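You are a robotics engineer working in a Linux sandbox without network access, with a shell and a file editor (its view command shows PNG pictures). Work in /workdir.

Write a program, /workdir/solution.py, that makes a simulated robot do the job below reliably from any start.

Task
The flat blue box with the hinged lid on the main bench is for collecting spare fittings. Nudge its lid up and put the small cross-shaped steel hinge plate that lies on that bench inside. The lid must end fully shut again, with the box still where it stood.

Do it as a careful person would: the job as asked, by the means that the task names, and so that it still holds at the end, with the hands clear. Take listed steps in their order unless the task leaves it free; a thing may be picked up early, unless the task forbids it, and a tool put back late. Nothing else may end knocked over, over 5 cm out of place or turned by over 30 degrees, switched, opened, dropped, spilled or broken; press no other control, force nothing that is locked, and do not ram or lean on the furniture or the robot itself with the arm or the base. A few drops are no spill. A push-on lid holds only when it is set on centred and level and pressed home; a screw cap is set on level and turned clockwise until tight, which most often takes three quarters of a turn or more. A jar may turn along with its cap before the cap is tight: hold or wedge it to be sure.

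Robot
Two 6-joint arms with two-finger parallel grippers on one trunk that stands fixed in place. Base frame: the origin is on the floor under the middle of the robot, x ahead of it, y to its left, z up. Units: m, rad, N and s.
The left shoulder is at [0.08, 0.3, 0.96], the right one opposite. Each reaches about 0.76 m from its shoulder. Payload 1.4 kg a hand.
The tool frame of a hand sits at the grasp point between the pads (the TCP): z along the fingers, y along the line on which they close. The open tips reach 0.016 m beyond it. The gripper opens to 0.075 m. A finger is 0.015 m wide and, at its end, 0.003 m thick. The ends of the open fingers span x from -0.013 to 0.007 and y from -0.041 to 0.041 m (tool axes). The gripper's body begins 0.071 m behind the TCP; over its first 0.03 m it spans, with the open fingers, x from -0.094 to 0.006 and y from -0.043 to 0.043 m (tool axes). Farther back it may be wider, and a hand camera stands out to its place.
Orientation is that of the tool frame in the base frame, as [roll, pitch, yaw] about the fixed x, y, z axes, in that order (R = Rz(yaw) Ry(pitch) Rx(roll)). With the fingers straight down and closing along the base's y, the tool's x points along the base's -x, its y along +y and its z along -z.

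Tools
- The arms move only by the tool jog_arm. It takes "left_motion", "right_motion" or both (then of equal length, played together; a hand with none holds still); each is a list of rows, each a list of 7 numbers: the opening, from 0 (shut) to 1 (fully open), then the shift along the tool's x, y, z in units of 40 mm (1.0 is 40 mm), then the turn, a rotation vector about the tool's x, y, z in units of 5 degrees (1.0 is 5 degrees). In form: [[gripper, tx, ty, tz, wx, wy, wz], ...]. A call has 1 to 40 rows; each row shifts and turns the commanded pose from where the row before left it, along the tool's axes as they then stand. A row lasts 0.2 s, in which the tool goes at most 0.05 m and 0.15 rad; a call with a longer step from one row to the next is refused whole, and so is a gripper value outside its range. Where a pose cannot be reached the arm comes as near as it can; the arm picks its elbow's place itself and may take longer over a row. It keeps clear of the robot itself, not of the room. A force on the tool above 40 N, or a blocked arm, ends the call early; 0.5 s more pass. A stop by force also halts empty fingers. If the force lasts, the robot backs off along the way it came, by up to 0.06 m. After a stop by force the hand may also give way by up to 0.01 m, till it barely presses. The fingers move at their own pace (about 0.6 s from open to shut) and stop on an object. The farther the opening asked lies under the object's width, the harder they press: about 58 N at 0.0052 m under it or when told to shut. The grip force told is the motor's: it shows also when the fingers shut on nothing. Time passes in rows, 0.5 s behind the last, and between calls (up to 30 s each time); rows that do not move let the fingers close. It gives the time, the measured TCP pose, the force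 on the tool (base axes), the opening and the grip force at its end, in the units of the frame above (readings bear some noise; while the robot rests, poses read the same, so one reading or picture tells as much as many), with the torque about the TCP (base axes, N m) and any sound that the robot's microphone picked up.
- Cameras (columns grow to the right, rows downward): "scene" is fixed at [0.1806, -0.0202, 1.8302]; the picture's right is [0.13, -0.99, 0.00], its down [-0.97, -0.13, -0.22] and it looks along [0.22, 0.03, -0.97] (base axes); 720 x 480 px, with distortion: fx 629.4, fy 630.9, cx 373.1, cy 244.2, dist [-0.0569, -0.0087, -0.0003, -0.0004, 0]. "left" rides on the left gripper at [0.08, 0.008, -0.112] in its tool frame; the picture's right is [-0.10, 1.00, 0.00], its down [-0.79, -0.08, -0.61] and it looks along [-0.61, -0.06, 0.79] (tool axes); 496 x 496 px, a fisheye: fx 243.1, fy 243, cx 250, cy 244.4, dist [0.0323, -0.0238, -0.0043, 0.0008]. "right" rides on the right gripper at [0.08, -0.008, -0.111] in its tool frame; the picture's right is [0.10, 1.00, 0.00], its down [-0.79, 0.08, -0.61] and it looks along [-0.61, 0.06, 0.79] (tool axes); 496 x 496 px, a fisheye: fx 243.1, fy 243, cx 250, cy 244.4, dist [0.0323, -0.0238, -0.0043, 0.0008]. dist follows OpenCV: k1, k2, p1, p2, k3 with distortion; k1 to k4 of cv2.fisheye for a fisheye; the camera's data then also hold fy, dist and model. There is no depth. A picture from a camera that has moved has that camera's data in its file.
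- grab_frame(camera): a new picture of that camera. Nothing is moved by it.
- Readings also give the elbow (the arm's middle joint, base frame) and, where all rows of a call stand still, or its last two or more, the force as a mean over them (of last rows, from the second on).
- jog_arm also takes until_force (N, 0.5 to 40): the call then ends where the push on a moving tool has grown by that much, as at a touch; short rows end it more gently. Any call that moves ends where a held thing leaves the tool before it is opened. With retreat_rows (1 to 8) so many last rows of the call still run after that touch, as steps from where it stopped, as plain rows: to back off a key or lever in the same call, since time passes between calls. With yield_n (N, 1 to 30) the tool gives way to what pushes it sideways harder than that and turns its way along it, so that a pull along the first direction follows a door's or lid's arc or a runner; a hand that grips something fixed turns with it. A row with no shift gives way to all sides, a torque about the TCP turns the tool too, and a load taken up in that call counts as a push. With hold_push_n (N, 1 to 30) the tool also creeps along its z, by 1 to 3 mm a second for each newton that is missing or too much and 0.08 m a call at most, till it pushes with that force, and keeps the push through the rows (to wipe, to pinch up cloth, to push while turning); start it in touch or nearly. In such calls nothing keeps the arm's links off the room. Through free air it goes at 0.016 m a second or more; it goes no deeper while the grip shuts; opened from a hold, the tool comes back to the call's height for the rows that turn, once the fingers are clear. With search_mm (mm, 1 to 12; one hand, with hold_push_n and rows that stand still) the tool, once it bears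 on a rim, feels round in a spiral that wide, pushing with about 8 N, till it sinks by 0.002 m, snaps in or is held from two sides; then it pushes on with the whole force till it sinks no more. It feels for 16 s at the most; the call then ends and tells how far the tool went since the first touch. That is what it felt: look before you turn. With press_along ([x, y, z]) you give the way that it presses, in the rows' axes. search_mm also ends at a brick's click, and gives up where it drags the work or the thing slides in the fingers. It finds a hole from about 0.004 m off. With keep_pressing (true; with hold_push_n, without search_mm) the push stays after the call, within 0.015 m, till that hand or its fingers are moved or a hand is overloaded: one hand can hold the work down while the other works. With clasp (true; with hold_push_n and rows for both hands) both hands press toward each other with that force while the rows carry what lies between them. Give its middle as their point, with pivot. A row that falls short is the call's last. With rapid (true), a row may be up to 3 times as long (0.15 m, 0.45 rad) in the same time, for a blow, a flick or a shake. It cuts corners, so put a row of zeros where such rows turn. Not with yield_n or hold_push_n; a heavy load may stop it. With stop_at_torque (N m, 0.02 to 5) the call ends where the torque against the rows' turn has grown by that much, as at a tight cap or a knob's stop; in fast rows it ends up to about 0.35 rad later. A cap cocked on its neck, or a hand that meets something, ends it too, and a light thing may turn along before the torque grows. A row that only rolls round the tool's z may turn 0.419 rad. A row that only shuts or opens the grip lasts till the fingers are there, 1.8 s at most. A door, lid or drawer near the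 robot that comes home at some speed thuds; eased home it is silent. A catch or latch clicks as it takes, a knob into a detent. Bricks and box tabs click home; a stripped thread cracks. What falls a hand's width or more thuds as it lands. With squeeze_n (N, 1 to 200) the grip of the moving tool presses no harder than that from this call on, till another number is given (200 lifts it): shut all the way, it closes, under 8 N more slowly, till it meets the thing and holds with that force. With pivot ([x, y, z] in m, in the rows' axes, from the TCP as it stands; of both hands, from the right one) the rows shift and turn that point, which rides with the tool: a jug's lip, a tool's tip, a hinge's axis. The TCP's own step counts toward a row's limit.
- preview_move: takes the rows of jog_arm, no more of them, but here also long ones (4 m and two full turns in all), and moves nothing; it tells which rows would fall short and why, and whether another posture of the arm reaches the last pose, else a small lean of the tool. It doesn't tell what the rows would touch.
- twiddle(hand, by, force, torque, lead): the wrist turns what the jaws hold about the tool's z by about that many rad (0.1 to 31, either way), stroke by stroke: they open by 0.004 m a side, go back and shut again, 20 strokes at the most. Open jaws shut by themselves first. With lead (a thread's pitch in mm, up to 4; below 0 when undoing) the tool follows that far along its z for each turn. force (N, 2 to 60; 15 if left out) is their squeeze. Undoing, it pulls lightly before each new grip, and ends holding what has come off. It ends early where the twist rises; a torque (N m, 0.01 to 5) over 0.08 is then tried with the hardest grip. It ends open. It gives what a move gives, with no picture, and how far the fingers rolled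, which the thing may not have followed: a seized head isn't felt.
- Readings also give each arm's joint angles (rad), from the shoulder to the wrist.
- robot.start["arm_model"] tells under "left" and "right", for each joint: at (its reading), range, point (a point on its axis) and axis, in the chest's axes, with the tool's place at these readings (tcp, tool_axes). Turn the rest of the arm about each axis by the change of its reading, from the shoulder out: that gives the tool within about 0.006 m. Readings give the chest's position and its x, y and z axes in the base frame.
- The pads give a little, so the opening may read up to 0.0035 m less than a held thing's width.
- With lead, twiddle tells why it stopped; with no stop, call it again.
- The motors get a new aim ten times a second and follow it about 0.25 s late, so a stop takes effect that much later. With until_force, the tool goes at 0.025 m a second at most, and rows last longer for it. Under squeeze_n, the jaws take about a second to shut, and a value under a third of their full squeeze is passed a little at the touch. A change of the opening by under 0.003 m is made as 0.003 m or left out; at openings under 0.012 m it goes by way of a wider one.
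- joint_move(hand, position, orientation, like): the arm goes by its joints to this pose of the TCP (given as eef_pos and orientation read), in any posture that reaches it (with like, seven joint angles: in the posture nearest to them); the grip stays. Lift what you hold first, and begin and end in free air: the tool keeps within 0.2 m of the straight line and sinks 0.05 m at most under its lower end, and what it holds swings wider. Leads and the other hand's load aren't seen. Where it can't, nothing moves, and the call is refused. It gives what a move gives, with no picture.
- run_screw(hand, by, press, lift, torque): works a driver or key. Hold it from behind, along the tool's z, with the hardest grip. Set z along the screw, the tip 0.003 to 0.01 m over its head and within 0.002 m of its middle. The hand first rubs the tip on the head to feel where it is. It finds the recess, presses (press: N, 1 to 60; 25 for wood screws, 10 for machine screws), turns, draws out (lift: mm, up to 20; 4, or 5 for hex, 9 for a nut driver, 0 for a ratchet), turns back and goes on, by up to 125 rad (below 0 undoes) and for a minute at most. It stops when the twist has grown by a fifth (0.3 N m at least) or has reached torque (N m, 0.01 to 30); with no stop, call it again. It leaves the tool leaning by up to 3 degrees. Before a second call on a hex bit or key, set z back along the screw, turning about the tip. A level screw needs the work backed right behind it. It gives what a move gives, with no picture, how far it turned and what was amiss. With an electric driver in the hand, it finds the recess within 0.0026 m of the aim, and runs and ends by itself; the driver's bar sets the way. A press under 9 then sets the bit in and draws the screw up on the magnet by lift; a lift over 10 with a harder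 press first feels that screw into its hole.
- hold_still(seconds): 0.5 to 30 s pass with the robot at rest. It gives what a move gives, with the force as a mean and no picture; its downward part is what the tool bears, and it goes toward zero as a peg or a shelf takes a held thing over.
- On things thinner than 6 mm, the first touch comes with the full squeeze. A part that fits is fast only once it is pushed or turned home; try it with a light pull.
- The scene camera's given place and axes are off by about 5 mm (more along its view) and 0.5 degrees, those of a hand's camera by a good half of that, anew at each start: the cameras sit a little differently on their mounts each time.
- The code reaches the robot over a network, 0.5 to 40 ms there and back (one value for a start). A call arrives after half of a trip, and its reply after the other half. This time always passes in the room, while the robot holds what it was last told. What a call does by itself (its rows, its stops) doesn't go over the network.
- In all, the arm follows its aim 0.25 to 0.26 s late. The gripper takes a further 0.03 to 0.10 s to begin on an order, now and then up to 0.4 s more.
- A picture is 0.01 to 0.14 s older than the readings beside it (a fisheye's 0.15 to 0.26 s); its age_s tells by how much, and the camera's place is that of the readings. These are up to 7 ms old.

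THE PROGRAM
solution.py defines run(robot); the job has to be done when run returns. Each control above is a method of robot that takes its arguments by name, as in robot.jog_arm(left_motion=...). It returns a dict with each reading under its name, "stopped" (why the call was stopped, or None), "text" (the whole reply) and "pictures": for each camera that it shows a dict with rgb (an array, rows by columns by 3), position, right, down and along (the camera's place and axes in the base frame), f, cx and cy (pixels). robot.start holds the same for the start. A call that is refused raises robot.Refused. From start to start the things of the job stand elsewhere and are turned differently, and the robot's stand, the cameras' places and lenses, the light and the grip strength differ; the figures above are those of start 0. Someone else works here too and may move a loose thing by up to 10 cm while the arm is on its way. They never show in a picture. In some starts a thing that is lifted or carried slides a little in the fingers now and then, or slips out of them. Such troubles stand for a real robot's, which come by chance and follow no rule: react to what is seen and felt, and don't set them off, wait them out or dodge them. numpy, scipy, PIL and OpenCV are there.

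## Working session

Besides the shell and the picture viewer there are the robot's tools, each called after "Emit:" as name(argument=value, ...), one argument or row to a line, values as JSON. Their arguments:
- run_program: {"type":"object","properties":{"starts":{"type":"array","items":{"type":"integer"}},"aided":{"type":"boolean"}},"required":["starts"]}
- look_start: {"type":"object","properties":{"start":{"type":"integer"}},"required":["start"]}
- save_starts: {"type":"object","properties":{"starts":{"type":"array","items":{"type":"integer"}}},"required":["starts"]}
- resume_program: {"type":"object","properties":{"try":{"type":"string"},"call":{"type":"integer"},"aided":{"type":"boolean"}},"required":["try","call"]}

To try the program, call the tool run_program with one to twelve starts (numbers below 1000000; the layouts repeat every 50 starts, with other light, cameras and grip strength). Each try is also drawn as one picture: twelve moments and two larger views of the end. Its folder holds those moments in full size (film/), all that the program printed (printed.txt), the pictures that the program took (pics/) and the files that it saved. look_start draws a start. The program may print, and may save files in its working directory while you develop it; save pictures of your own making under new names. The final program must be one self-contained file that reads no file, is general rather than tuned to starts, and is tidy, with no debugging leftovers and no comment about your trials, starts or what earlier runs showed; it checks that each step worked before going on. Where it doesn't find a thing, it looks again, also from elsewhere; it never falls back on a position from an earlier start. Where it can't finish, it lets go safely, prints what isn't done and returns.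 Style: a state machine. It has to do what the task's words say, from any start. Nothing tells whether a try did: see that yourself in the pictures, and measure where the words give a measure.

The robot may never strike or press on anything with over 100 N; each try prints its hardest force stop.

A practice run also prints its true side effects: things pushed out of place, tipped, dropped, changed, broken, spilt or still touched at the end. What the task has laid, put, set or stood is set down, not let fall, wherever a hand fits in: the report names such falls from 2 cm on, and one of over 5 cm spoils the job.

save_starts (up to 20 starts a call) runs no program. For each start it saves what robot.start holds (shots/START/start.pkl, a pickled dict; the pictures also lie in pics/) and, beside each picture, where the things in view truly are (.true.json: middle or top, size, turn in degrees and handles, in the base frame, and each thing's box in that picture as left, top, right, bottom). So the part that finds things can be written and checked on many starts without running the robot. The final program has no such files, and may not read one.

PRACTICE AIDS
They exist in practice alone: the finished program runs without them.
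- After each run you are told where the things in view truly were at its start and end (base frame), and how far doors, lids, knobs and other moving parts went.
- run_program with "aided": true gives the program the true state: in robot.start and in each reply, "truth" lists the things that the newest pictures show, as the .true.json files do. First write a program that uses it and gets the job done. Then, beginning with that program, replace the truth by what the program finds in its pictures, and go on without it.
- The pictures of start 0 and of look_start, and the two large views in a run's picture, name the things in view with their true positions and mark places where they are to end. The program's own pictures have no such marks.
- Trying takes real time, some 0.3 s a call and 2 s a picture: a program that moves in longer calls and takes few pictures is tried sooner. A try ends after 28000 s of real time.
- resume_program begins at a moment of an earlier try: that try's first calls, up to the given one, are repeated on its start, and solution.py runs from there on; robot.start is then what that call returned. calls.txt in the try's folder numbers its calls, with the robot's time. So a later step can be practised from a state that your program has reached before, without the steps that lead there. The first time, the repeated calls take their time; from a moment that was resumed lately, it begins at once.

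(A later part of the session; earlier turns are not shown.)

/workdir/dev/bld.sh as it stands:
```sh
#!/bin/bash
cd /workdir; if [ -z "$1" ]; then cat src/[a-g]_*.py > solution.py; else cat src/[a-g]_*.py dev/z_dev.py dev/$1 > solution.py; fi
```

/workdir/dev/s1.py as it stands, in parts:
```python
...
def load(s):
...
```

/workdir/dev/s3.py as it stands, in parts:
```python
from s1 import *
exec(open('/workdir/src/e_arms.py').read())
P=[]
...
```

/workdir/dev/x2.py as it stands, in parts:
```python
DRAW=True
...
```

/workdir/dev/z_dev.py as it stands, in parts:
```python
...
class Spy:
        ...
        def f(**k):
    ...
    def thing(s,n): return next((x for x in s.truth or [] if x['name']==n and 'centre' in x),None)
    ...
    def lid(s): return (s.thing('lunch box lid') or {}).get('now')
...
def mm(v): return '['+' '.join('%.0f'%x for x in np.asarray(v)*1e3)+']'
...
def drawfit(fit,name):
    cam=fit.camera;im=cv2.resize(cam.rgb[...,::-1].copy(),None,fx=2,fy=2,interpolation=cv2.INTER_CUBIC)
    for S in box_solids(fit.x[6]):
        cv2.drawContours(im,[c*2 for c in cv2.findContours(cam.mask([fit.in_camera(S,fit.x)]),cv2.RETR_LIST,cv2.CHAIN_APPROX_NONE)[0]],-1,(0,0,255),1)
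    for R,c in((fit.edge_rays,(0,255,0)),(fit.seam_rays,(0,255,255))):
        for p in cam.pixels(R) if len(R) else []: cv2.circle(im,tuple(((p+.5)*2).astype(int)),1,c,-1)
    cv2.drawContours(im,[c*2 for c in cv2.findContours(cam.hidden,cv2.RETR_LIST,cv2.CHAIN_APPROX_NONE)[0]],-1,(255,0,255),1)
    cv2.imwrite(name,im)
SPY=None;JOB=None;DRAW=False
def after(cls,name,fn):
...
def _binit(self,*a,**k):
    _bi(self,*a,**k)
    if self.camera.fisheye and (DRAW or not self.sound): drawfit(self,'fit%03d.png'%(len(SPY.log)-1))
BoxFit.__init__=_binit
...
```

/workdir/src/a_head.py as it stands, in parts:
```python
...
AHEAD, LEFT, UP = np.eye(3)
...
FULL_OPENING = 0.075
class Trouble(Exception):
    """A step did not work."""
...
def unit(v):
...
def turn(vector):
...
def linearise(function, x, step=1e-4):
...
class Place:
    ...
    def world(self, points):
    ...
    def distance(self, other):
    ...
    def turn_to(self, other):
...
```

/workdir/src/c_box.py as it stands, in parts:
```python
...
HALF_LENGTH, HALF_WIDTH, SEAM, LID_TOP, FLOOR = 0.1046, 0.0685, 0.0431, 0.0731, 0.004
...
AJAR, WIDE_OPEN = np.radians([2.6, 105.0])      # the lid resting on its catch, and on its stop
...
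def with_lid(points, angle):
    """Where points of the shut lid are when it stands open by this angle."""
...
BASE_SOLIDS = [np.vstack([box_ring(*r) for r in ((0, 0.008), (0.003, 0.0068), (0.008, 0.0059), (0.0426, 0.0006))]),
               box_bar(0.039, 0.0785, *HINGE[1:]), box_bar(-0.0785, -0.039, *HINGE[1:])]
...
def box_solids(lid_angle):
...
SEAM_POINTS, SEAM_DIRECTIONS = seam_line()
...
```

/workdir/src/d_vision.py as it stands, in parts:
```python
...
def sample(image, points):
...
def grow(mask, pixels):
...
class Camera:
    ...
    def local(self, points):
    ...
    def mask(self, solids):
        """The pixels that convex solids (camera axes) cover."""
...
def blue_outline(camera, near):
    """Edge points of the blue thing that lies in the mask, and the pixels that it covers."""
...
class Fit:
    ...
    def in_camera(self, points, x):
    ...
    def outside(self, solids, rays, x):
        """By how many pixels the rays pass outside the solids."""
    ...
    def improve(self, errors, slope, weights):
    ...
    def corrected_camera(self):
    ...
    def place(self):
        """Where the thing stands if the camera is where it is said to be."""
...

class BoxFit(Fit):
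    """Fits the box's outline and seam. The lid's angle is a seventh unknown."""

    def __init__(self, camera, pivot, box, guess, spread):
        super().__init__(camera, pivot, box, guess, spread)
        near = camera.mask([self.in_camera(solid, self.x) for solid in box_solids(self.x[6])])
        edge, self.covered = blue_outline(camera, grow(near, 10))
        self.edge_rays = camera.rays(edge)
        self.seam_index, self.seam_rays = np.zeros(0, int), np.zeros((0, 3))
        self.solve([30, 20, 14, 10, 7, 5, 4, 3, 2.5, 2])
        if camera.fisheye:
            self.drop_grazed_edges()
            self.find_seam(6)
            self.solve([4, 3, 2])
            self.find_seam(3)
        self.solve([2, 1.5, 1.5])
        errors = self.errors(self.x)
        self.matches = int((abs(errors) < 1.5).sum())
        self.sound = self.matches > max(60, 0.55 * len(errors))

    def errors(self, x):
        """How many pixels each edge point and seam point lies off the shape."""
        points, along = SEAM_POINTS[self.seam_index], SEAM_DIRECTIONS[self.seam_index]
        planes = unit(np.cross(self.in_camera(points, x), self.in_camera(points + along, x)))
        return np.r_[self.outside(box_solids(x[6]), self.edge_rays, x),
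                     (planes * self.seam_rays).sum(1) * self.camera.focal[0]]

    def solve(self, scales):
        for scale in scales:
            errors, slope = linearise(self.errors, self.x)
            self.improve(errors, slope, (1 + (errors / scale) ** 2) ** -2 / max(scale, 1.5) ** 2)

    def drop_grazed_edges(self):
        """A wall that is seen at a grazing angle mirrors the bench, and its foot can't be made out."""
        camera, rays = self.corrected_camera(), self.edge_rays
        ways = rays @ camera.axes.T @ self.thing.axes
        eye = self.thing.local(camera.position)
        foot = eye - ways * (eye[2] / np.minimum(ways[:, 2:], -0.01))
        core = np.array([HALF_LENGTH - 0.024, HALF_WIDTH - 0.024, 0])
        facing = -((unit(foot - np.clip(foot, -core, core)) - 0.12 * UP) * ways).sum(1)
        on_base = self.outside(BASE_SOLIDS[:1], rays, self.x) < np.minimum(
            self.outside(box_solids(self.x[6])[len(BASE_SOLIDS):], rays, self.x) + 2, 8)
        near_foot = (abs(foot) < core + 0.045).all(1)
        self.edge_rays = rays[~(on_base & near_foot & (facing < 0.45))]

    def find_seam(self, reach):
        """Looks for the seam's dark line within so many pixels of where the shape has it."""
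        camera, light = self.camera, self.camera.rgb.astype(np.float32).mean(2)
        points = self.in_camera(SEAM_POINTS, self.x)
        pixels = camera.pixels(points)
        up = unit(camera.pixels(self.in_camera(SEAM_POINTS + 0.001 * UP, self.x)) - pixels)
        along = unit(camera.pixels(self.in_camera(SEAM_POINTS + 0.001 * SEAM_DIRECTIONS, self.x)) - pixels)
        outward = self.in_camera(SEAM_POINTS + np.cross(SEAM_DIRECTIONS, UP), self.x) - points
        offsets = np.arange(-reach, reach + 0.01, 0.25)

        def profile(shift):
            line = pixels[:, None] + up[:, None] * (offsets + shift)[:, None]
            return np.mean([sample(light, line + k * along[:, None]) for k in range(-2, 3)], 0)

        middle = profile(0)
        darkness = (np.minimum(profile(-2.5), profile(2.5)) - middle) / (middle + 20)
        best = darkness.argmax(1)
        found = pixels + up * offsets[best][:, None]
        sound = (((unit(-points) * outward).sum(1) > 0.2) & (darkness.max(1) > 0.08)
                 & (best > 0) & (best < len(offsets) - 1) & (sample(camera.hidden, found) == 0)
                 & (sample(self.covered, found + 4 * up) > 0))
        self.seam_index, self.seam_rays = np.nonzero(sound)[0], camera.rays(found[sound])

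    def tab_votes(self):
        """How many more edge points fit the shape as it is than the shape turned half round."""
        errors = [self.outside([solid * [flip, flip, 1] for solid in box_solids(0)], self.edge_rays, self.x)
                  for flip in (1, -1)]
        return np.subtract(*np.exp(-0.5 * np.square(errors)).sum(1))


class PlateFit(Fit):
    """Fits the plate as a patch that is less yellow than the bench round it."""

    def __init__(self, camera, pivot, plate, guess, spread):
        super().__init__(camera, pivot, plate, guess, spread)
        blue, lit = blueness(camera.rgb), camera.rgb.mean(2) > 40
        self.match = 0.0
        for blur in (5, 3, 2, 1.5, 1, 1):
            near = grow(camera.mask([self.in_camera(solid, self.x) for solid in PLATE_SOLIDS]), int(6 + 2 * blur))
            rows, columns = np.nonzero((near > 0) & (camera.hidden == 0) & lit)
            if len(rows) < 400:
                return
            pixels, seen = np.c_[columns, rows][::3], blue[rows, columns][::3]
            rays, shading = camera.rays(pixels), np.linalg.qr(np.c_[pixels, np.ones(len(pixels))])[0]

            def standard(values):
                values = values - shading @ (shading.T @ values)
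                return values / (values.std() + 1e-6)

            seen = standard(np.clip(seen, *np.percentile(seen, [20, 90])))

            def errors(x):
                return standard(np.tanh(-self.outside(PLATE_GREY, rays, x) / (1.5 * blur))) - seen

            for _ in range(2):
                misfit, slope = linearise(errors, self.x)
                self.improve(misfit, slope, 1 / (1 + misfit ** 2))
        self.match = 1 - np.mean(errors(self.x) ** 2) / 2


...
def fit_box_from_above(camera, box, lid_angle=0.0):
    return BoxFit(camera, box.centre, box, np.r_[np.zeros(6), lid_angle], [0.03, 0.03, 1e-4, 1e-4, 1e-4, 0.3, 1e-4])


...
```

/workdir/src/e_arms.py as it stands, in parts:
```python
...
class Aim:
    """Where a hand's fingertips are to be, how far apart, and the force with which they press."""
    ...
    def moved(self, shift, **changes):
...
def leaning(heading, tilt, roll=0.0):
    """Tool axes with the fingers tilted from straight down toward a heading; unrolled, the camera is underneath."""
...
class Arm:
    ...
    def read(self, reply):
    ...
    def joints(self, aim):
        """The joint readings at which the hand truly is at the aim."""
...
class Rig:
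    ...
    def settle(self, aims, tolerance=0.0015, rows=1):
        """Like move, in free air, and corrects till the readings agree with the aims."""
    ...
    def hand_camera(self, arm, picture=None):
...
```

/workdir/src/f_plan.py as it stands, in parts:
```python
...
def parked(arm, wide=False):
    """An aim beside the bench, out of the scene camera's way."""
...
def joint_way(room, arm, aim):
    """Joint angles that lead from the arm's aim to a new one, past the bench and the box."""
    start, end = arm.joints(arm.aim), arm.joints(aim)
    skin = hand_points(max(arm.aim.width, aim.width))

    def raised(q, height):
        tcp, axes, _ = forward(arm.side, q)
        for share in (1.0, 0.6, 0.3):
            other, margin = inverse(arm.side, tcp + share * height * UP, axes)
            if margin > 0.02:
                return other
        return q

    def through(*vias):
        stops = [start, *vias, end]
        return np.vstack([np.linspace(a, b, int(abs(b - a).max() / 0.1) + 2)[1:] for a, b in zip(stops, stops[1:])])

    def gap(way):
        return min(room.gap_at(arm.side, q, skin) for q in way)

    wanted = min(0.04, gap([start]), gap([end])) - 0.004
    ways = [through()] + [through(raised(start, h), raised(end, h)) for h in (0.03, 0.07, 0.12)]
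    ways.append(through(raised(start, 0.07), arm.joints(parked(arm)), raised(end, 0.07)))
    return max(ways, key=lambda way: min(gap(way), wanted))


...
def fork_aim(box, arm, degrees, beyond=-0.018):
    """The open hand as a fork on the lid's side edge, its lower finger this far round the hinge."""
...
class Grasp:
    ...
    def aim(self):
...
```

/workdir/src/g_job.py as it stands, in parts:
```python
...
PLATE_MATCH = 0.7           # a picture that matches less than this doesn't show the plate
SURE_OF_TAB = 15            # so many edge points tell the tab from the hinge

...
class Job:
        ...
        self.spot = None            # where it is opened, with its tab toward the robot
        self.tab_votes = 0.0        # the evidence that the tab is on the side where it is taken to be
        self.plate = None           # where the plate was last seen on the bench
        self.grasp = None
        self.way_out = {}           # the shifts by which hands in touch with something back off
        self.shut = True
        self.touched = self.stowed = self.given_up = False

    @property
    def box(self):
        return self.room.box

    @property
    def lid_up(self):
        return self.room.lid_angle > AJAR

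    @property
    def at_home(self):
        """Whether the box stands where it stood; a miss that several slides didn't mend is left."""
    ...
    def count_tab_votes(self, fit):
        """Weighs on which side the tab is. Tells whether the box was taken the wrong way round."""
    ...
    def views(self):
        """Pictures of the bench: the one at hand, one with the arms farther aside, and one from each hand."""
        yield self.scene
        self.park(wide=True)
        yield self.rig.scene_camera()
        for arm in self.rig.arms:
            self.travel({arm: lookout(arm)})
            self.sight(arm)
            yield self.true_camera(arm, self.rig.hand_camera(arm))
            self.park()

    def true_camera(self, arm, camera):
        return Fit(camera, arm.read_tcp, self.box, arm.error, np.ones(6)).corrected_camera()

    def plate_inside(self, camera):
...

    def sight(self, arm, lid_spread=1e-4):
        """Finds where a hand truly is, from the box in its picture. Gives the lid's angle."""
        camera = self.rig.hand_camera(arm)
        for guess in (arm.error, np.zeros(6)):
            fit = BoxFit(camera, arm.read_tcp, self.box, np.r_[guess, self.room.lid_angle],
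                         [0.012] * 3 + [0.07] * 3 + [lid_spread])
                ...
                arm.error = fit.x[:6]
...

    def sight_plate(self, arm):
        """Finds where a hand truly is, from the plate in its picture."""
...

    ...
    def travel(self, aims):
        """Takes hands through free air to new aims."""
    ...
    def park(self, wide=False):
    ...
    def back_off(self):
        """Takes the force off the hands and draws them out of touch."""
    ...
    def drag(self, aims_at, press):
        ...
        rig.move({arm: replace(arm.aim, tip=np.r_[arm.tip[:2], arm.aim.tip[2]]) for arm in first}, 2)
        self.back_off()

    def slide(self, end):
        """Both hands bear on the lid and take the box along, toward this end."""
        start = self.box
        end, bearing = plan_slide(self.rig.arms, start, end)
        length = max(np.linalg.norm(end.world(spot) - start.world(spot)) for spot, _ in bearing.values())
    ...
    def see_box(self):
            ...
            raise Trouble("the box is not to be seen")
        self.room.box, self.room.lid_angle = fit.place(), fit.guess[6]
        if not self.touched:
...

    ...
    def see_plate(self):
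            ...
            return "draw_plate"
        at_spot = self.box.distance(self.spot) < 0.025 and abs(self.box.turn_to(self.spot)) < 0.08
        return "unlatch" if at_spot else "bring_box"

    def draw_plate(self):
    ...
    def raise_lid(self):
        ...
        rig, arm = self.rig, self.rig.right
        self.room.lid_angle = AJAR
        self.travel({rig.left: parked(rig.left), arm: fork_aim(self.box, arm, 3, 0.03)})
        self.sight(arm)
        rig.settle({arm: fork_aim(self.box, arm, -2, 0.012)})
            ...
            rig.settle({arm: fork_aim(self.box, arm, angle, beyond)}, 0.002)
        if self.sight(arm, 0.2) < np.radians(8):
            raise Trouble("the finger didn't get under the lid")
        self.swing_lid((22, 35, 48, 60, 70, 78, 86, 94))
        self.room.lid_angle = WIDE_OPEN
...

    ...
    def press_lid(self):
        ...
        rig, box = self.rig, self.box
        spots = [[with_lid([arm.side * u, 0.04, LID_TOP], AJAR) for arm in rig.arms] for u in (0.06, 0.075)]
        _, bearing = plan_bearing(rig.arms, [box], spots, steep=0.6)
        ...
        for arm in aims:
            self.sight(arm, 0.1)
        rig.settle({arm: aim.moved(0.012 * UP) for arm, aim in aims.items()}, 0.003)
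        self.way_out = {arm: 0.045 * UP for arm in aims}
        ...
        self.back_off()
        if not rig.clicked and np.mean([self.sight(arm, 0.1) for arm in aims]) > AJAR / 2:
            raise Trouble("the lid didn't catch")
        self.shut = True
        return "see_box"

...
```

Emit:
resume_program(
  try="060_start72",
  call=32,
  aided=true,
)

```text
start 72: the program ran to its end; ended at 136 s after 72 calls; force stops 0; side effects: lunch box was pushed out of place; picture: runs/062_start72/film.png
truly, at the start (base frame, m): hinge plate middle [0.598, 0.165, 0.884], turned 180.0 degrees; round knob middle [0.635, -0.258, 0.892], turned 90.0 degrees; lunch box middle [0.536, -0.06, 0.901], turned -97.0 degrees; lunch box lid middle [0.533, -0.06, 0.947], turned to -0.0 degrees (shut 0.0, open 105.0); filled trim board middle [0.8, -0.35, 0.889], turned -88.0 degrees; freshly glued block middle [0.51, 0.69, 0.905], turned -88.0 degrees; freshly glued block middle [0.57, 0.69, 0.905], turned -90.0 degrees; dark pine sample middle [0.675, 0.64, 0.89], turned -87.0 degrees; mitred return piece middle [0.77, -0.55, 0.889], turned -90.0 degrees
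truly, at the end (base frame, m): hinge plate middle [0.646, 0.235, 0.884], turned 176.0 degrees; freshly glued block middle [0.51, 0.69, 0.905], turned -88.0 degrees; freshly glued block middle [0.57, 0.69, 0.905], turned -90.0 degrees; freshly filled sample board middle [0.55, -0.73, 0.889], turned -93.0 degrees; round knob middle [0.635, -0.258, 0.892], turned 90.0 degrees
truly, parts that move: lunch box lid turns from 0 (shut) to 105 (open) degrees: -0 at the start, -0 to 6.8 on the way, 2.6 at the end; middle runner screw slides from 0 (shut) to 14 (open) mm: 0 at the start, 0 to 0 on the way, 0 at the end; left runner screw slides from 0 (shut) to 14 (open) mm: 0 at the start, 0 to 0 on the way, 0 at the end
see_box -> see_plate seen (541 5 93.0) lid 0 votes 27 #5 t56  plate [0.646, 0.235, 0.884] t0
  sight 9 right [-2 10 -2] [-2.7 -4.6  2.1] 
  sight 13 right [-2 10 -2] [-2.6 -4.5  2.3] 
  sight 16 right [6 8 -1] [-2.  -4.5  3.2] 
  sight 20 right [5 7 1] [-2.9 -3.4  2.8] 
  sight 23 left [4 8 -3] [0.4 2.6 0.7] 
  sight 24 right [-4 9 1] [-2.7 -4.1  2.6] 
  sight 27 left [5 7 -6] [0.8 2.2 0.7] 
  sight 28 right [-5 10 1] [-2.8 -4.2  2.5] 
     35 (540 -1 -267.1) -0.0 | [102 34 56] p[-4 -4 0] w40 | [-102 34 56] p[4 2 0] w40
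     36 (540 -1 -267.1) -0.0 | [100 34 57] p[-7 -5 0] w40 | [-100 33 57] p[9 3 -0] w40
     37 (540 -1 -267.1) -0.0 | [99 33 59] p[-13 2 -2] w40 | [-98 33 59] p[11 -2 -1] w40
     38 (540 -1 -267.1) -0.0 | [99 32 60] p[-12 3 -3] w40 | [-98 31 58] p[13 2 -5] w40
     39 (540 -1 -267.1) -0.0 | [99 32 55] p[-12 1 -4] w40 | [-99 33 54] p[13 2 -3] w40
     40 (540 -1 -267.1) -0.0 | [100 32 49] p[-14 1 -5] w40 | [-100 32 51] p[13 -0 -5] w40
     41 (540 -1 -267.1) -0.0 | [101 31 43] p[-13 1 -4] w40 | [-101 32 45] p[14 -0 -4] w40
     42 (540 -1 -267.1) 0.1 | [101 31 41] p[-14 -0 -6] w40 | [-101 31 43] p[12 -0 -6] w40
     43 (540 -1 -267.1) 0.1 | [102 28 40] p[-13 0 -8] w39 | [-101 29 43] p[12 2 -7] w39
     44 (540 -1 -267.1) 0.1 | [101 34 42] p[-14 5 -2] w39 | [-100 37 43] p[14 -1 -4] w39
     45 (540 -1 -267.1) 0.1 | [100 36 41] p[-18 2 -2] w39 | [-99 38 44] p[17 1 -3] w39
     46 (540 -1 -267.1) 0.1 | [99 37 41] p[-20 0 -3] w39 | [-99 40 44] p[18 1 -3] w40
     47 (540 -1 -267.1) 0.1 | [99 38 42] p[-21 -0 -2] w39 | [-98 39 44] p[20 -4 -4] w39
     48 (541 0 -266.6) 3.6 | [95 38 45] p[-21 -2 -3] w39 | [-94 35 48] p[22 -2 -3] w39
     49 (541 0 -266.6) 4.9 | [96 37 47] p[-17 -5 -1] w40 | [-95 34 49] p[13 -3 -0] w40
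     50 (539 0 -266.6) 6.4 | [96 37 48] p[-9 -0 -2] w40 | [-96 34 51] p[7 -3 -0] w40
     51 (538 0 -267.1) 6.8 | [99 37 48] p[0 -6 -0] w40 | [-97 36 51] p[-0 3 2] w40
unlatch -> see_box #53 t109 true (539 0 -266.6) lid 2.6 tilt 0 plate [0.646, 0.235, 0.884] t0
see_box -> see_plate seen (541 6 93.2) lid 0 votes 99 #55 t114  plate [0.646, 0.235, 0.884] t0
  sight 59 right [-5 10 -3] [-2.8 -6.2  1.3] 
  sight 63 right [-4 9 -5] [-2.3 -6.5  2.2] 
  sight 66 right [6 10 -2] [-2.3 -4.8  3.1] 
  sight 71 right [7 8 -0] [-3.1 -4.4  3.3] 
end #72 t136  plate [0.646, 0.235, 0.884] t0 cpu 4
```

```bash
cd /workdir; python3 -c "
import cv2,numpy as np,pickle
L=pickle.load(open('runs/062_start72/log.pkl','rb'))
rows=[]
for ids in((9,13,16,20),(59,63,66,71)):
    rows.append(np.hstack([cv2.resize(L[i][2]['pictures']['right']['rgb'][(0 if k<2 else 130):(200 if k<2 else 330),130:380,::-1],None,fx=1.9,fy=1.9,interpolation=cv2.INTER_CUBIC) for k,i in enumerate(ids)]))
cv2.imwrite('dev/c.png',np.vstack(rows))"
```

```text
(no output)
```

View /workdir/dev/c.png

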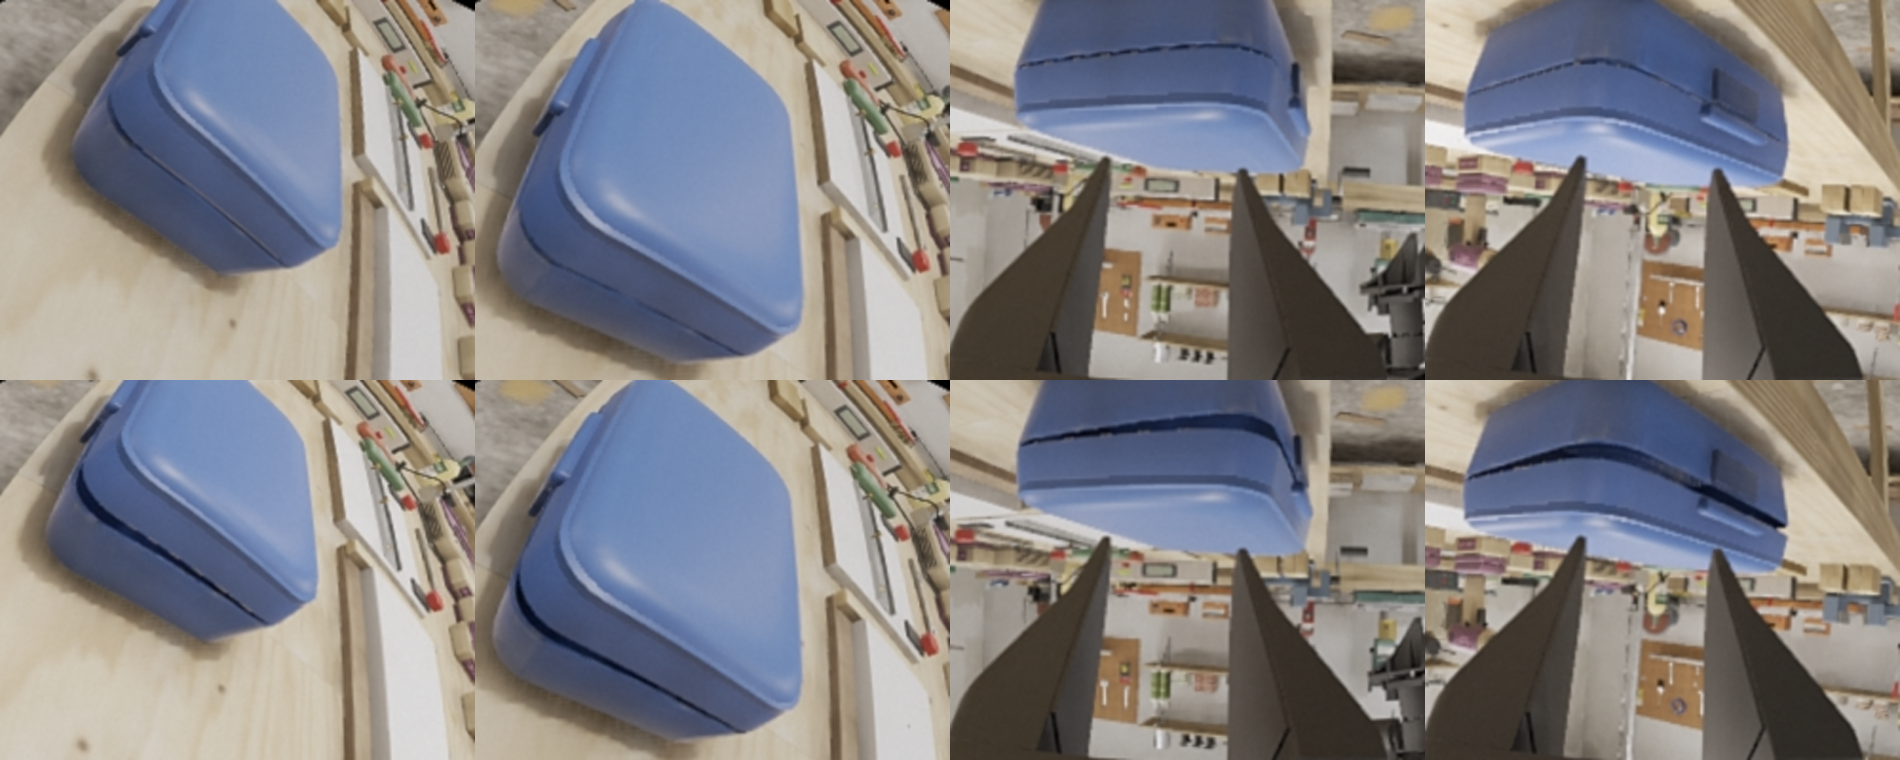

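```bash
cd /workdir; python3 - <<'E'
p='src/d_vision.py';s=open(p).read()
a=s.index("class BoxFit");b=s.index("class PlateFit")
s=s[:a]+'''class BoxFit(Fit):
    """Fits the box's outline and, in a hand's picture, the dark seam under its lid."""

    def __init__(self, camera, pivot, box, lid_angle, guess, spread):
        super().__init__(camera, pivot, box, guess, spread)
        self.lid_angle, self.solids = lid_angle, box_solids(lid_angle)
        self.seam = with_lid(SEAM_POINTS, lid_angle / 2)
        near = camera.mask([self.in_camera(solid, self.x) for solid in self.solids])
        edge, self.covered = blue_outline(camera, grow(near, 10))
        self.edge_rays = camera.rays(edge)
        self.seam_index, self.seam_rays = np.zeros(0, int), np.zeros((0, 3))
        self.solve([30, 20, 14, 10, 7, 5, 4, 3, 2.5, 2])
        if camera.fisheye:
            self.drop_grazed_edges()
            for reach in (6, 3):
                if lid_angle <= AJAR:
                    self.find_seam(reach)
                self.solve([4, 3, 2])
        self.solve([1.5, 1.5])
        errors = self.errors(self.x)
        self.matches = int((abs(errors) < 1.5).sum())
        self.sound = self.matches > max(60, 0.55 * len(errors))

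    def errors(self, x):
        """How many pixels each edge point and seam point lies off the shape."""
        points, along = self.seam[self.seam_index], SEAM_DIRECTIONS[self.seam_index]
        planes = unit(np.cross(self.in_camera(points, x), self.in_camera(points + along, x)))
        return np.r_[self.outside(self.solids, self.edge_rays, x),
                     (planes * self.seam_rays).sum(1) * self.camera.focal[0]]

    def solve(self, scales):
        for scale in scales:
            errors, slope = linearise(self.errors, self.x)
            self.improve(errors, slope, (1 + (errors / scale) ** 2) ** -2 / scale ** 2)

    def pixels(self, points):
        return self.camera.pixels(self.in_camera(points, self.x))

    @property
    def eye(self):
        return self.thing.local(self.corrected_camera().position)

    @property
    def seam_facing(self):
        """How squarely the camera sees the wall at each point of the seam."""
        return (unit(self.eye - SEAM_POINTS) * np.cross(SEAM_DIRECTIONS, UP)).sum(1)

    def drop_grazed_edges(self):
        """A wall that is seen at a grazing angle mirrors the bench, and its foot can't be made out."""
        rays = self.edge_rays
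        ways = rays @ self.corrected_camera().axes.T @ self.thing.axes
        foot = self.eye - ways * (self.eye[2] / np.minimum(ways[:, 2:], -0.01))
        core = np.array([HALF_LENGTH - 0.024, HALF_WIDTH - 0.024, 0])
        facing = -((unit(foot - np.clip(foot, -core, core)) - 0.12 * UP) * ways).sum(1)
        off_lid = self.outside(self.solids[len(BASE_SOLIDS):], rays, self.x)
        on_base = self.outside(BASE_SOLIDS[:1], rays, self.x) < np.minimum(off_lid + 2, 8)
        self.edge_rays = rays[~(on_base & (abs(foot) < core + 0.045).all(1) & (facing < 0.45))]

    def find_seam(self, reach):
        """Looks for the seam's dark line within so many pixels of where the shape has it."""
        camera, light = self.camera, self.camera.rgb.astype(np.float32).mean(2)
        pixels = self.pixels(self.seam)
        up, along = (unit(self.pixels(self.seam + 0.001 * way) - pixels) for way in (UP, SEAM_DIRECTIONS))
        flank = 2.5 + np.linalg.norm(self.pixels(SEAM_POINTS) - pixels, axis=1, keepdims=True)
        offsets = np.arange(-reach, reach + 0.01, 0.25)

        def profile(shift):
            line = pixels[:, None] + up[:, None] * (offsets + shift)[..., None]
            return np.mean([sample(light, line + k * along[:, None]) for k in range(-2, 3)], 0)

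        middle = profile(0)
        darkness = (np.minimum(profile(-flank), profile(flank)) - middle) / (middle + 20)
        best = darkness.argmax(1)
        found = pixels + up * offsets[best][:, None]
        sound = ((self.seam_facing > 0.2) & (darkness.max(1) > 0.08) & (best > 0) & (best < len(offsets) - 1)
                 & (sample(camera.hidden, found) == 0) & (sample(self.covered, found + up * (flank + 1.5)) > 0))
        self.seam_index, self.seam_rays = np.nonzero(sound)[0], camera.rays(found[sound])

    def gap_height(self):
        """How high the dark band under the lid is on the tab's side, or None if that is out of sight."""
        points = SEAM_POINTS[(SEAM_POINTS[:, 1] > 0.03) & (self.seam_facing > 0.5)]
        heights = np.arange(-0.008, 0.0141, 0.0005)
        pixels = self.pixels(points[:, None] + heights[:, None] * UP).reshape(len(points), len(heights), 2)
        light = sample(self.camera.rgb[..., 2].astype(np.float32), pixels[~sample(self.camera.hidden, pixels).any(1)])
        if len(light) < 4:
            return None
        wall = np.minimum(light[:, :5].mean(1), light[:, -5:].mean(1))
        return float(np.median(np.clip(1 - light / wall[:, None], 0, 0.5).sum(1))) * 0.001

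    def tab_votes(self):
        """How many more edge points fit the shape as it is than the shape turned half round."""
        errors = [self.outside([solid * [flip, flip, 1] for solid in self.solids], self.edge_rays, self.x)
                  for flip in (1, -1)]
        return np.subtract(*np.exp(-0.5 * np.square(errors)).sum(1))


'''+s[b:]
s=s.replace("BoxFit(camera, box.centre, box, np.r_[np.zeros(6), lid_angle], [0.03, 0.03, 1e-4, 1e-4, 1e-4, 0.3, 1e-4])","BoxFit(camera, box.centre, box, lid_angle, np.zeros(6), [0.03, 0.03, 1e-4, 1e-4, 1e-4, 0.3])")
s=s.replace("x[3:6]","x[3:]")
open(p,'w').write(s)

p='src/g_job.py';s=open(p).read()
a=s.index("    def sight(self");b=s.index("    def sight_plate")
s=s[:a]+'''    def sight(self, arm):
        """Finds where a hand truly is, from the box in its picture."""
        camera = self.rig.hand_camera(arm)
        for guess in (arm.error, np.zeros(6)):
            fit = BoxFit(camera, arm.read_tcp, self.box, self.room.lid_angle, guess, [0.012] * 3 + [0.07] * 3)
            if fit.sound and np.linalg.norm(fit.x[:3]) < 0.045:
                if self.shut and self.tab_votes < 3 * SURE_OF_TAB and self.count_tab_votes(fit):
                    raise Trouble("the tab is on the other side")
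                arm.error = fit.x
                return fit
        raise Trouble(f"the {arm.name} hand's camera doesn't find the box where it was")

    def check_lid(self):
        """Looks at the seam from low down, at a corner beside the tab, to tell whether the lid is shut."""
        for arm in (self.rig.right, self.rig.left):
            spot = self.box.world([0.11 * arm.side, 0.1, 0.1])
            self.travel({arm: Aim(spot, leaning(-0.9 * arm.side, 0.9), FULL_OPENING)})
            height = self.sight(arm).gap_height()
            if height is not None:
                self.shut = height < WIDEST_SEAM
                self.room.lid_angle = 0.0 if self.shut else AJAR
                return
            self.park()
        raise Trouble("the seam is not to be seen")

'''+s[b:]
s=s.replace("SURE_OF_TAB = 15 ","WIDEST_SEAM = 0.003         # a wider dark band under the lid is a gap\nSURE_OF_TAB = 15 ")
s=s.replace("fit.place(), fit.guess[6]","fit.place(), fit.lid_angle")
s=s.replace('''        at_spot = self.box.distance(self.spot) < 0.025 and abs(self.box.turn_to(self.spot)) < 0.08
        return "unlatch" if at_spot else "bring_box"
''','''        slack = 1 if self.shut else 1.6
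        if self.box.distance(self.spot) > 0.025 * slack or abs(self.box.turn_to(self.spot)) > 0.08 * slack:
            return "bring_box"
        return "unlatch" if self.shut else "raise_lid"
''')
s=s.replace('''        self.room.lid_angle = AJAR
        self.travel({rig.left: parked(rig.left), arm: fork_aim(self.box, arm, 3, 0.03)})
''','''        self.check_lid()
        if self.shut:
            raise Trouble("the lid is still on its catch")
        self.travel({arm: fork_aim(self.box, arm, 3, 0.06)})
''')
s=s.replace('''        if self.sight(arm, 0.2) < np.radians(8):
            raise Trouble("the finger didn't get under the lid")
''','')
s=s.replace('''            self.sight(arm, 0.1)
        rig.settle({arm: aim.moved(0.012''','''            self.sight(arm)
        rig.settle({arm: aim.moved(0.012''')
s=s.replace('''        if not rig.clicked and np.mean([self.sight(arm, 0.1) for arm in aims]) > AJAR / 2:
            raise Trouble("the lid didn't catch")
        self.shut = True
''','''        self.park()
        self.check_lid()
        if not self.shut:
            raise Trouble("the lid didn't catch")
''')
s=s.replace('''        spots = [[with_lid(''','''        self.room.lid_angle = AJAR
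        spots = [[with_lid(''')
s=s.replace('''        self.back_off()
        return "see_box"

    def step(''','''        self.back_off()
        for arm in self.rig.arms:
            arm.forget_error()
        return "see_box"

    def step(''')
open(p,'w').write(s)

p='src/e_arms.py';s=open(p).read()
s=s.replace('''    @property
    def axes(self):
        return turn(self.error[3:])''','''    def forget_error(self):
        self.error, self.bias = np.zeros(6), np.zeros(6)
        self.aim = Aim(self.tip, self.axes, self.aim.width)

    @property
    def axes(self):
        return turn(self.error[3:])''')
open(p,'w').write(s)

p='src/f_plan.py';s=open(p).read()
s=s.replace("start, end = arm.joints(arm.aim), arm.joints(aim)","start, end = arm.q, arm.joints(aim)").replace("lead from the arm's aim to a new one","lead from where the arm is to an aim")
open(p,'w').write(s)

p='dev/z_dev.py';s=open(p).read()
s=s.replace("box_solids(fit.x[6])","fit.solids").replace("if self.camera.fisheye and (DRAW or not self.sound)","if self.camera.fisheye and (DRAW or not self.sound) or not self.camera.fisheye and self.lid_angle and DRAW")
open(p,'w').write(s)
p='dev/x2.py';s=open(p).read()
import re
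s=re.sub(r"after\(Job,'sight',.*\n","""after(Job,'sight',lambda j,f,arm:print('  sight',len(SPY.log)-1,arm.name,mm(arm.error[:3]),np.degrees(arm.error[3:]).round(1),'m%d/%d+%d'%(f.matches,len(f.edge_rays),len(f.seam_rays))))
after(BoxFit,'gap_height',lambda f,h:print('  gap',h and round(h*1e3,1),SPY.lid()))
""",s)
open(p,'w').write(s)
E
dev/bld.sh x2.py
```

```text
(no output)
```

Emit:
run_program(
  starts=[72],
  aided=true,
)

```text
start 72: the program ran to its end; ended at 451 s after 373 calls; force stops 0; side effects: none; picture: runs/063_start72/film.png
truly, at the start (base frame, m): hinge plate middle [0.598, 0.165, 0.884], turned 180.0 degrees; round knob middle [0.635, -0.258, 0.892], turned 90.0 degrees; lunch box middle [0.536, -0.06, 0.901], turned -97.0 degrees; lunch box lid middle [0.533, -0.06, 0.947], turned to -0.0 degrees (shut 0.0, open 105.0); filled trim board middle [0.8, -0.35, 0.889], turned -88.0 degrees; freshly glued block middle [0.51, 0.69, 0.905], turned -88.0 degrees; freshly glued block middle [0.57, 0.69, 0.905], turned -90.0 degrees; dark pine sample middle [0.675, 0.64, 0.89], turned -87.0 degrees; mitred return piece middle [0.77, -0.55, 0.889], turned -90.0 degrees
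truly, at the end (base frame, m): freshly glued block middle [0.51, 0.69, 0.905], turned -88.0 degrees; freshly glued block middle [0.57, 0.69, 0.905], turned -90.0 degrees; freshly filled sample board middle [0.55, -0.73, 0.889], turned -93.0 degrees; round knob middle [0.635, -0.258, 0.892], turned 90.0 degrees; dark pine sample middle [0.675, 0.64, 0.89], turned -87.0 degrees
truly, parts that move: lunch box lid turns from 0 (shut) to 105 (open) degrees: -0 at the start, -0 to 105 on the way, -0 at the end; middle runner screw slides from 0 (shut) to 14 (open) mm: 0 at the start, 0 to 0 on the way, 0 at the end; left runner screw slides from 0 (shut) to 14 (open) mm: 0 at the start, 0 to 0 on the way, 0 at the end; glue gun switch turns from -25 (shut) to 25 (open) degrees: -25 at the start, -25 to -25 on the way, -25 at the end; glue gun trigger slides from 0 (shut) to 9 (open) mm: -0 at the start, -0 to -0 on the way, -0 at the end

     273 (568 25 -253.7) 2.6 | [-87 32 49] p[-0 3 -1] w75
     274 (568 25 -253.7) 2.6 | [-87 28 57] p[-0 5 0] w75
     275 (568 25 -253.7) 2.6 | [-90 30 59] p[-2 4 1] w75
     276 (568 25 -253.7) 2.6 | [-98 29 58] p[-1 2 -1] w75
     277 (568 25 -253.7) 2.6 | [-98 30 56] p[-0 2 -0] w75
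     278 (568 25 -253.7) 2.6 | [-99 31 56] p[0 4 -0] w75
     279 (568 25 -253.7) 2.6 | [-99 32 55] p[1 -2 -2] w75
     280 (568 25 -253.7) 2.6 | [-99 31 55] p[-0 1 -3] w75
     281 (568 25 -253.7) 2.6 | [-99 31 54] p[-0 -1 -1] w75
     282 (568 25 -253.7) 2.6 | [-110 29 51] p[-1 0 -1] w75
lower_lid -> see_box #284 t322 true (568 25 -253.7) lid 2.6 tilt 0 plate [0.547, 0.048, 0.888] t0
see_box -> press_lid seen (571 32 106.4) lid 0 votes 81 #286 t326  plate [0.547, 0.048, 0.888] t0
  sight 288 left [1 9 -2] [0.9 1.4 0.8] m123/99+24
  sight 289 right [6 7 -1] [-1.4 -4.   3.7] m136/111+28
     293 (568 25 -253.7) 2.1 | [76 40 83] p[3 4 -7] w0 | [-75 43 81] p[1 11 -8] w0
     294 (568 25 -253.7) 2.0 | [76 41 82] p[-4 -3 -5] w0 | [-76 43 80] p[1 -1 -5] w0
     295 (568 25 -253.7) 1.7 | [76 41 81] p[-1 1 -8] w0 | [-76 43 78] p[0 -8 -5] w0
    296 heard: click
     296 (569 26 -253.7) -0.0 | [78 42 76] p[-3 -2 -8] w0 | [-77 44 74] p[0 -6 -7] w0
  sight 301 right [-1 3 6] [-3.9 -1.7  1.2] m179/159+26
  gap 1.0 -0.0
press_lid -> see_box #301 t352 true (569 26 -253.7) lid -0.0 tilt 0
see_box -> return_box seen (571 32 106.4) lid 0 votes 103 #303 t356 
  sight 305 left [0 7 -3] [1.  1.4 0.5] m190/188+3
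  sight 306 right [4 7 1] [-3.  -1.6  3.8] m132/123+9
return_box -> see_box #318 t375 true (536 -7 -256.1) lid -0.0 tilt 0
see_box -> return_box seen (538 -1 104.4) lid 0 votes 130 #320 t380 
  sight 322 left [-0 9 -0] [1.3 0.9 0.9] m104/101+3
  sight 323 right [2 7 1] [-3.5 -3.1  3.1] m200/201+6
return_box -> see_box #337 t400 true (537 -14 83.1) lid -0.0 tilt 0
see_box -> return_box seen (539 -8 83.1) lid 0 votes 158 #339 t405 
  sight 341 left [2 11 -2] [0.9 1.6 0.5] m119/116+4
  sight 342 right [0 6 1] [-3.7 -1.6  3.3] m190/199+5
return_box -> see_box #355 t424 true (546 -64 82.0) lid -0.0 tilt 0
see_box -> return_box seen (547 -59 81.6) lid 0 votes 183 #357 t429 
  sight 359 left [3 12 -3] [1.  1.5 0.5] m118/114+4
  sight 360 right [1 6 2] [-3.2 -1.7  3.7] m198/194+7
return_box -> see_box #371 t446 true (539 -57 84.3) lid -0.0 tilt 0
see_box -> None seen (541 -51 84.2) lid 0 votes 209 #373 t450 
Done: the plate is in the box, which is shut and in its place.
end #373 t450  cpu 26
```

```bash
cd /workdir; grep -n -v '^     ' runs/063_start72/printed.txt | cut -c1-170 | head -90
```

```text
1:see_box -> see_plate seen (537 -54 82.6) lid 0 votes 26 #3 t4  plate [0.598, 0.165, 0.884] t0
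2:see_plate -> draw_plate plate (602 172 -2.0) #3 t4  plate [0.598, 0.165, 0.884] t0
3:  platefit 5 [-4 13 0] [3 19 6] [ 0.2  4.9 -3.5] match 0.92 doubt [15 16 16]
4:  platefit 9 [-2 16 6] [-4 16 4] [ 2.1  4.4 -4.7] match 0.95 doubt [7 8 9]
5:draw_plate -> see_box #23 t27 true (536 -60 83.1) lid -0.0 tilt 0 plate [0.557, 0.21, 0.884] t0
6:see_box -> see_plate seen (537 -54 82.6) lid 0 votes 53 #25 t30  plate [0.557, 0.21, 0.884] t0
7:see_plate -> bring_box plate (558 217 -2.0) #25 t30  plate [0.557, 0.21, 0.884] t0
8:  sight 27 left [3 13 -3] [1.1 1.9 0.3] m117/125+3
9:  sight 28 right [1 5 1] [-3.6 -1.5  3.4] m191/202+5
10:bring_box -> see_box #42 t52 true (540 -1 -267.7) lid -0.0 tilt 0 plate [0.557, 0.21, 0.884] t0
11:see_box -> see_plate seen (542 5 92.0) lid 0 votes 81 #44 t57  plate [0.557, 0.21, 0.884] t0
12:see_plate -> unlatch plate (558 219 2.0) #44 t57  plate [0.557, 0.21, 0.884] t0
13:  sight 46 left [4 10 -0] [0.9 1.9 0.9] m119/115+5
14:  sight 47 right [-5 9 3] [-3.  -3.9  2.3] m131/120+11
15:  sight 50 left [4 8 -2] [0.8 1.8 0.5] m168/164+4
16:  sight 51 right [-5 9 2] [-2.8 -4.4  2.4] m181/171+11
34:unlatch -> see_box #76 t90 true (543 0 -267.1) lid 2.6 tilt 0 plate [0.557, 0.21, 0.884] t0
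35:see_box -> see_plate seen (545 6 93.1) lid 0 votes 81 #78 t95  plate [0.557, 0.21, 0.884] t0
36:see_plate -> raise_lid plate (558 219 2.0) #78 t95  plate [0.557, 0.21, 0.884] t0
37:  sight 80 right [5 4 -1] [-3.7 -3.7  2.1] m143/156+17
38:  gap 6.8 2.6
39:  sight 82 right [-5 12 -1] [-3.1 -5.8  3. ] m150/123+27
40:  sight 85 right [-3 9 0] [-2.5 -5.1  2.2] m177/158+20
59:TROUBLE in move the right arm can't reach #103 t123 true (557 16 -261.4) lid 40.3 tilt 0 plate [0.557, 0.21, 0.884] t0
60:TROUBLE in raise_lid the right arm can't reach #103 t123 true (557 16 -261.4) lid 40.3 tilt 0 plate [0.557, 0.21, 0.884] t0
61:raise_lid: the right arm can't reach
62:see_box -> see_plate seen (566 21 103.2) lid 0 votes 81 #107 t130  plate [0.557, 0.21, 0.884] t0
63:see_plate -> bring_box plate (558 219 2.0) #107 t130  plate [0.557, 0.21, 0.884] t0
64:  sight 109 left [-2 6 -5] [ 1.6 -0.8  0.3] m204/190+18
65:  sight 110 right [1 6 -3] [-2.5 -3.5  3.9] m135/123+19
66:bring_box -> see_box #124 t151 true (535 -11 88.3) lid 2.6 tilt 0 plate [0.557, 0.21, 0.884] t0
67:see_box -> see_plate seen (537 -4 88.0) lid 0 votes 81 #126 t156  plate [0.557, 0.21, 0.884] t0
68:see_plate -> raise_lid plate (558 219 2.0) #126 t156  plate [0.557, 0.21, 0.884] t0
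69:  sight 128 right [7 5 -4] [-3.5 -4.5  2.4] m153/157+21
70:  gap 6.4 2.6
71:  sight 130 right [-6 12 0] [-3.7 -4.9  2.4] m154/127+27
72:  sight 133 right [-4 8 1] [-2.9 -4.8  2. ] m177/158+21
95:raise_lid -> see_box #157 t190 true (546 9 -269.4) lid 105.0 tilt 0 plate [0.557, 0.21, 0.884] t0
96:see_box -> see_plate seen (548 15 90.4) lid 105 votes 81 #159 t194  plate [0.557, 0.21, 0.884] t0
97:see_plate -> pick_plate plate (558 219 2.0) #159 t194  plate [0.557, 0.21, 0.884] t0
98:  platefit 161 [1 8 -5] [-0 11 2] [0.4 2.  2.8] match 0.96 doubt [13 16 16]
99:  platefit 164 [-0 10 2] [-3 10 2] [-0.2  2.   2.5] match 0.94 doubt [8 6 9]
109:pick_plate -> put_plate #179 t214 true (546 9 -269.4) lid 105.0 tilt 0 plate [0.555, 0.208, 0.896] t1
110:  sight 184 left [2 7 -2] [ 0.2  1.4 -0.4] m157/165+0
111:  sight 190 left [1 10 -2] [0.9 0.6 0.4] m211/236+0
112:put_plate -> see_box #201 t235 true (546 10 -269.4) lid 105.0 tilt 0 plate [0.533, 0.037, 0.888] t0
113:see_box -> see_plate seen (548 16 90.3) lid 105 votes 81 #203 t240  plate [0.533, 0.037, 0.888] t0
114:see_plate -> lower_lid plate (558 219 2.0) #203 t240  plate [0.533, 0.037, 0.888] t0
115:TROUBLE in lower_lid the right arm can't reach #203 t240  plate [0.533, 0.037, 0.888] t0
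116:lower_lid: the right arm can't reach
117:see_box -> see_plate seen (548 16 90.2) lid 105 votes 81 #205 t241  plate [0.533, 0.037, 0.888] t0
118:see_plate -> lower_lid plate (558 219 2.0) #205 t241  plate [0.533, 0.037, 0.888] t0
119:  sight 207 right [-2 4 4] [-2.4 -5.3  2.6] m183/238+0
120:  sight 214 right [-2 8 -3] [-1.3 -4.5  2.6] m187/278+0
153:lower_lid -> see_box #248 t281 true (546 11 -269.4) lid 105.0 tilt 0 plate [0.533, 0.038, 0.888] t0
154:!! 249 stopped in row 19 (right hand): the arm was blocked; the commanded pose is now the measured one []
155:TROUBLE in see_box a hand was stopped on its way (stopped in row 19 (right hand): the arm was blocked; the commanded pose is now the measured one) #249 t286  plate [0
156:see_box: a hand was stopped on its way (stopped in row 19 (right hand): the arm was blocked; the commanded pose is now the measured one)
157:see_box -> see_plate seen (547 17 90.4) lid 105 votes 81 #251 t290  plate [0.533, 0.038, 0.888] t0
158:see_plate -> lower_lid plate (558 219 2.0) #251 t290  plate [0.533, 0.038, 0.888] t0
159:  sight 253 right [-2 5 -1] [-2.3 -4.4  2.7] m186/238+0
160:  sight 260 right [-3 7 -1] [-1.6 -4.6  2.6] m211/287+0
183:lower_lid -> see_box #284 t322 true (568 25 -253.7) lid 2.6 tilt 0 plate [0.547, 0.048, 0.888] t0
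184:see_box -> press_lid seen (571 32 106.4) lid 0 votes 81 #286 t326  plate [0.547, 0.048, 0.888] t0
185:  sight 288 left [1 9 -2] [0.9 1.4 0.8] m123/99+24
186:  sight 289 right [6 7 -1] [-1.4 -4.   3.7] m136/111+28
190:    296 heard: click
192:  sight 301 right [-1 3 6] [-3.9 -1.7  1.2] m179/159+26
193:  gap 1.0 -0.0
194:press_lid -> see_box #301 t352 true (569 26 -253.7) lid -0.0 tilt 0
195:see_box -> return_box seen (571 32 106.4) lid 0 votes 103 #303 t356 
196:  sight 305 left [0 7 -3] [1.  1.4 0.5] m190/188+3
197:  sight 306 right [4 7 1] [-3.  -1.6  3.8] m132/123+9
198:return_box -> see_box #318 t375 true (536 -7 -256.1) lid -0.0 tilt 0
199:see_box -> return_box seen (538 -1 104.4) lid 0 votes 130 #320 t380 
200:  sight 322 left [-0 9 -0] [1.3 0.9 0.9] m104/101+3
201:  sight 323 right [2 7 1] [-3.5 -3.1  3.1] m200/201+6
202:return_box -> see_box #337 t400 true (537 -14 83.1) lid -0.0 tilt 0
203:see_box -> return_box seen (539 -8 83.1) lid 0 votes 158 #339 t405 
204:  sight 341 left [2 11 -2] [0.9 1.6 0.5] m119/116+4
205:  sight 342 right [0 6 1] [-3.7 -1.6  3.3] m190/199+5
206:return_box -> see_box #355 t424 true (546 -64 82.0) lid -0.0 tilt 0
207:see_box -> return_box seen (547 -59 81.6) lid 0 votes 183 #357 t429 
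208:  sight 359 left [3 12 -3] [1.  1.5 0.5] m118/114+4
209:  sight 360 right [1 6 2] [-3.2 -1.7  3.7] m198/194+7
210:return_box -> see_box #371 t446 true (539 -57 84.3) lid -0.0 tilt 0
211:see_box -> None seen (541 -51 84.2) lid 0 votes 209 #373 t450 
212:Done: the plate is in the box, which is shut and in its place.
213:end #373 t450  cpu 26
```

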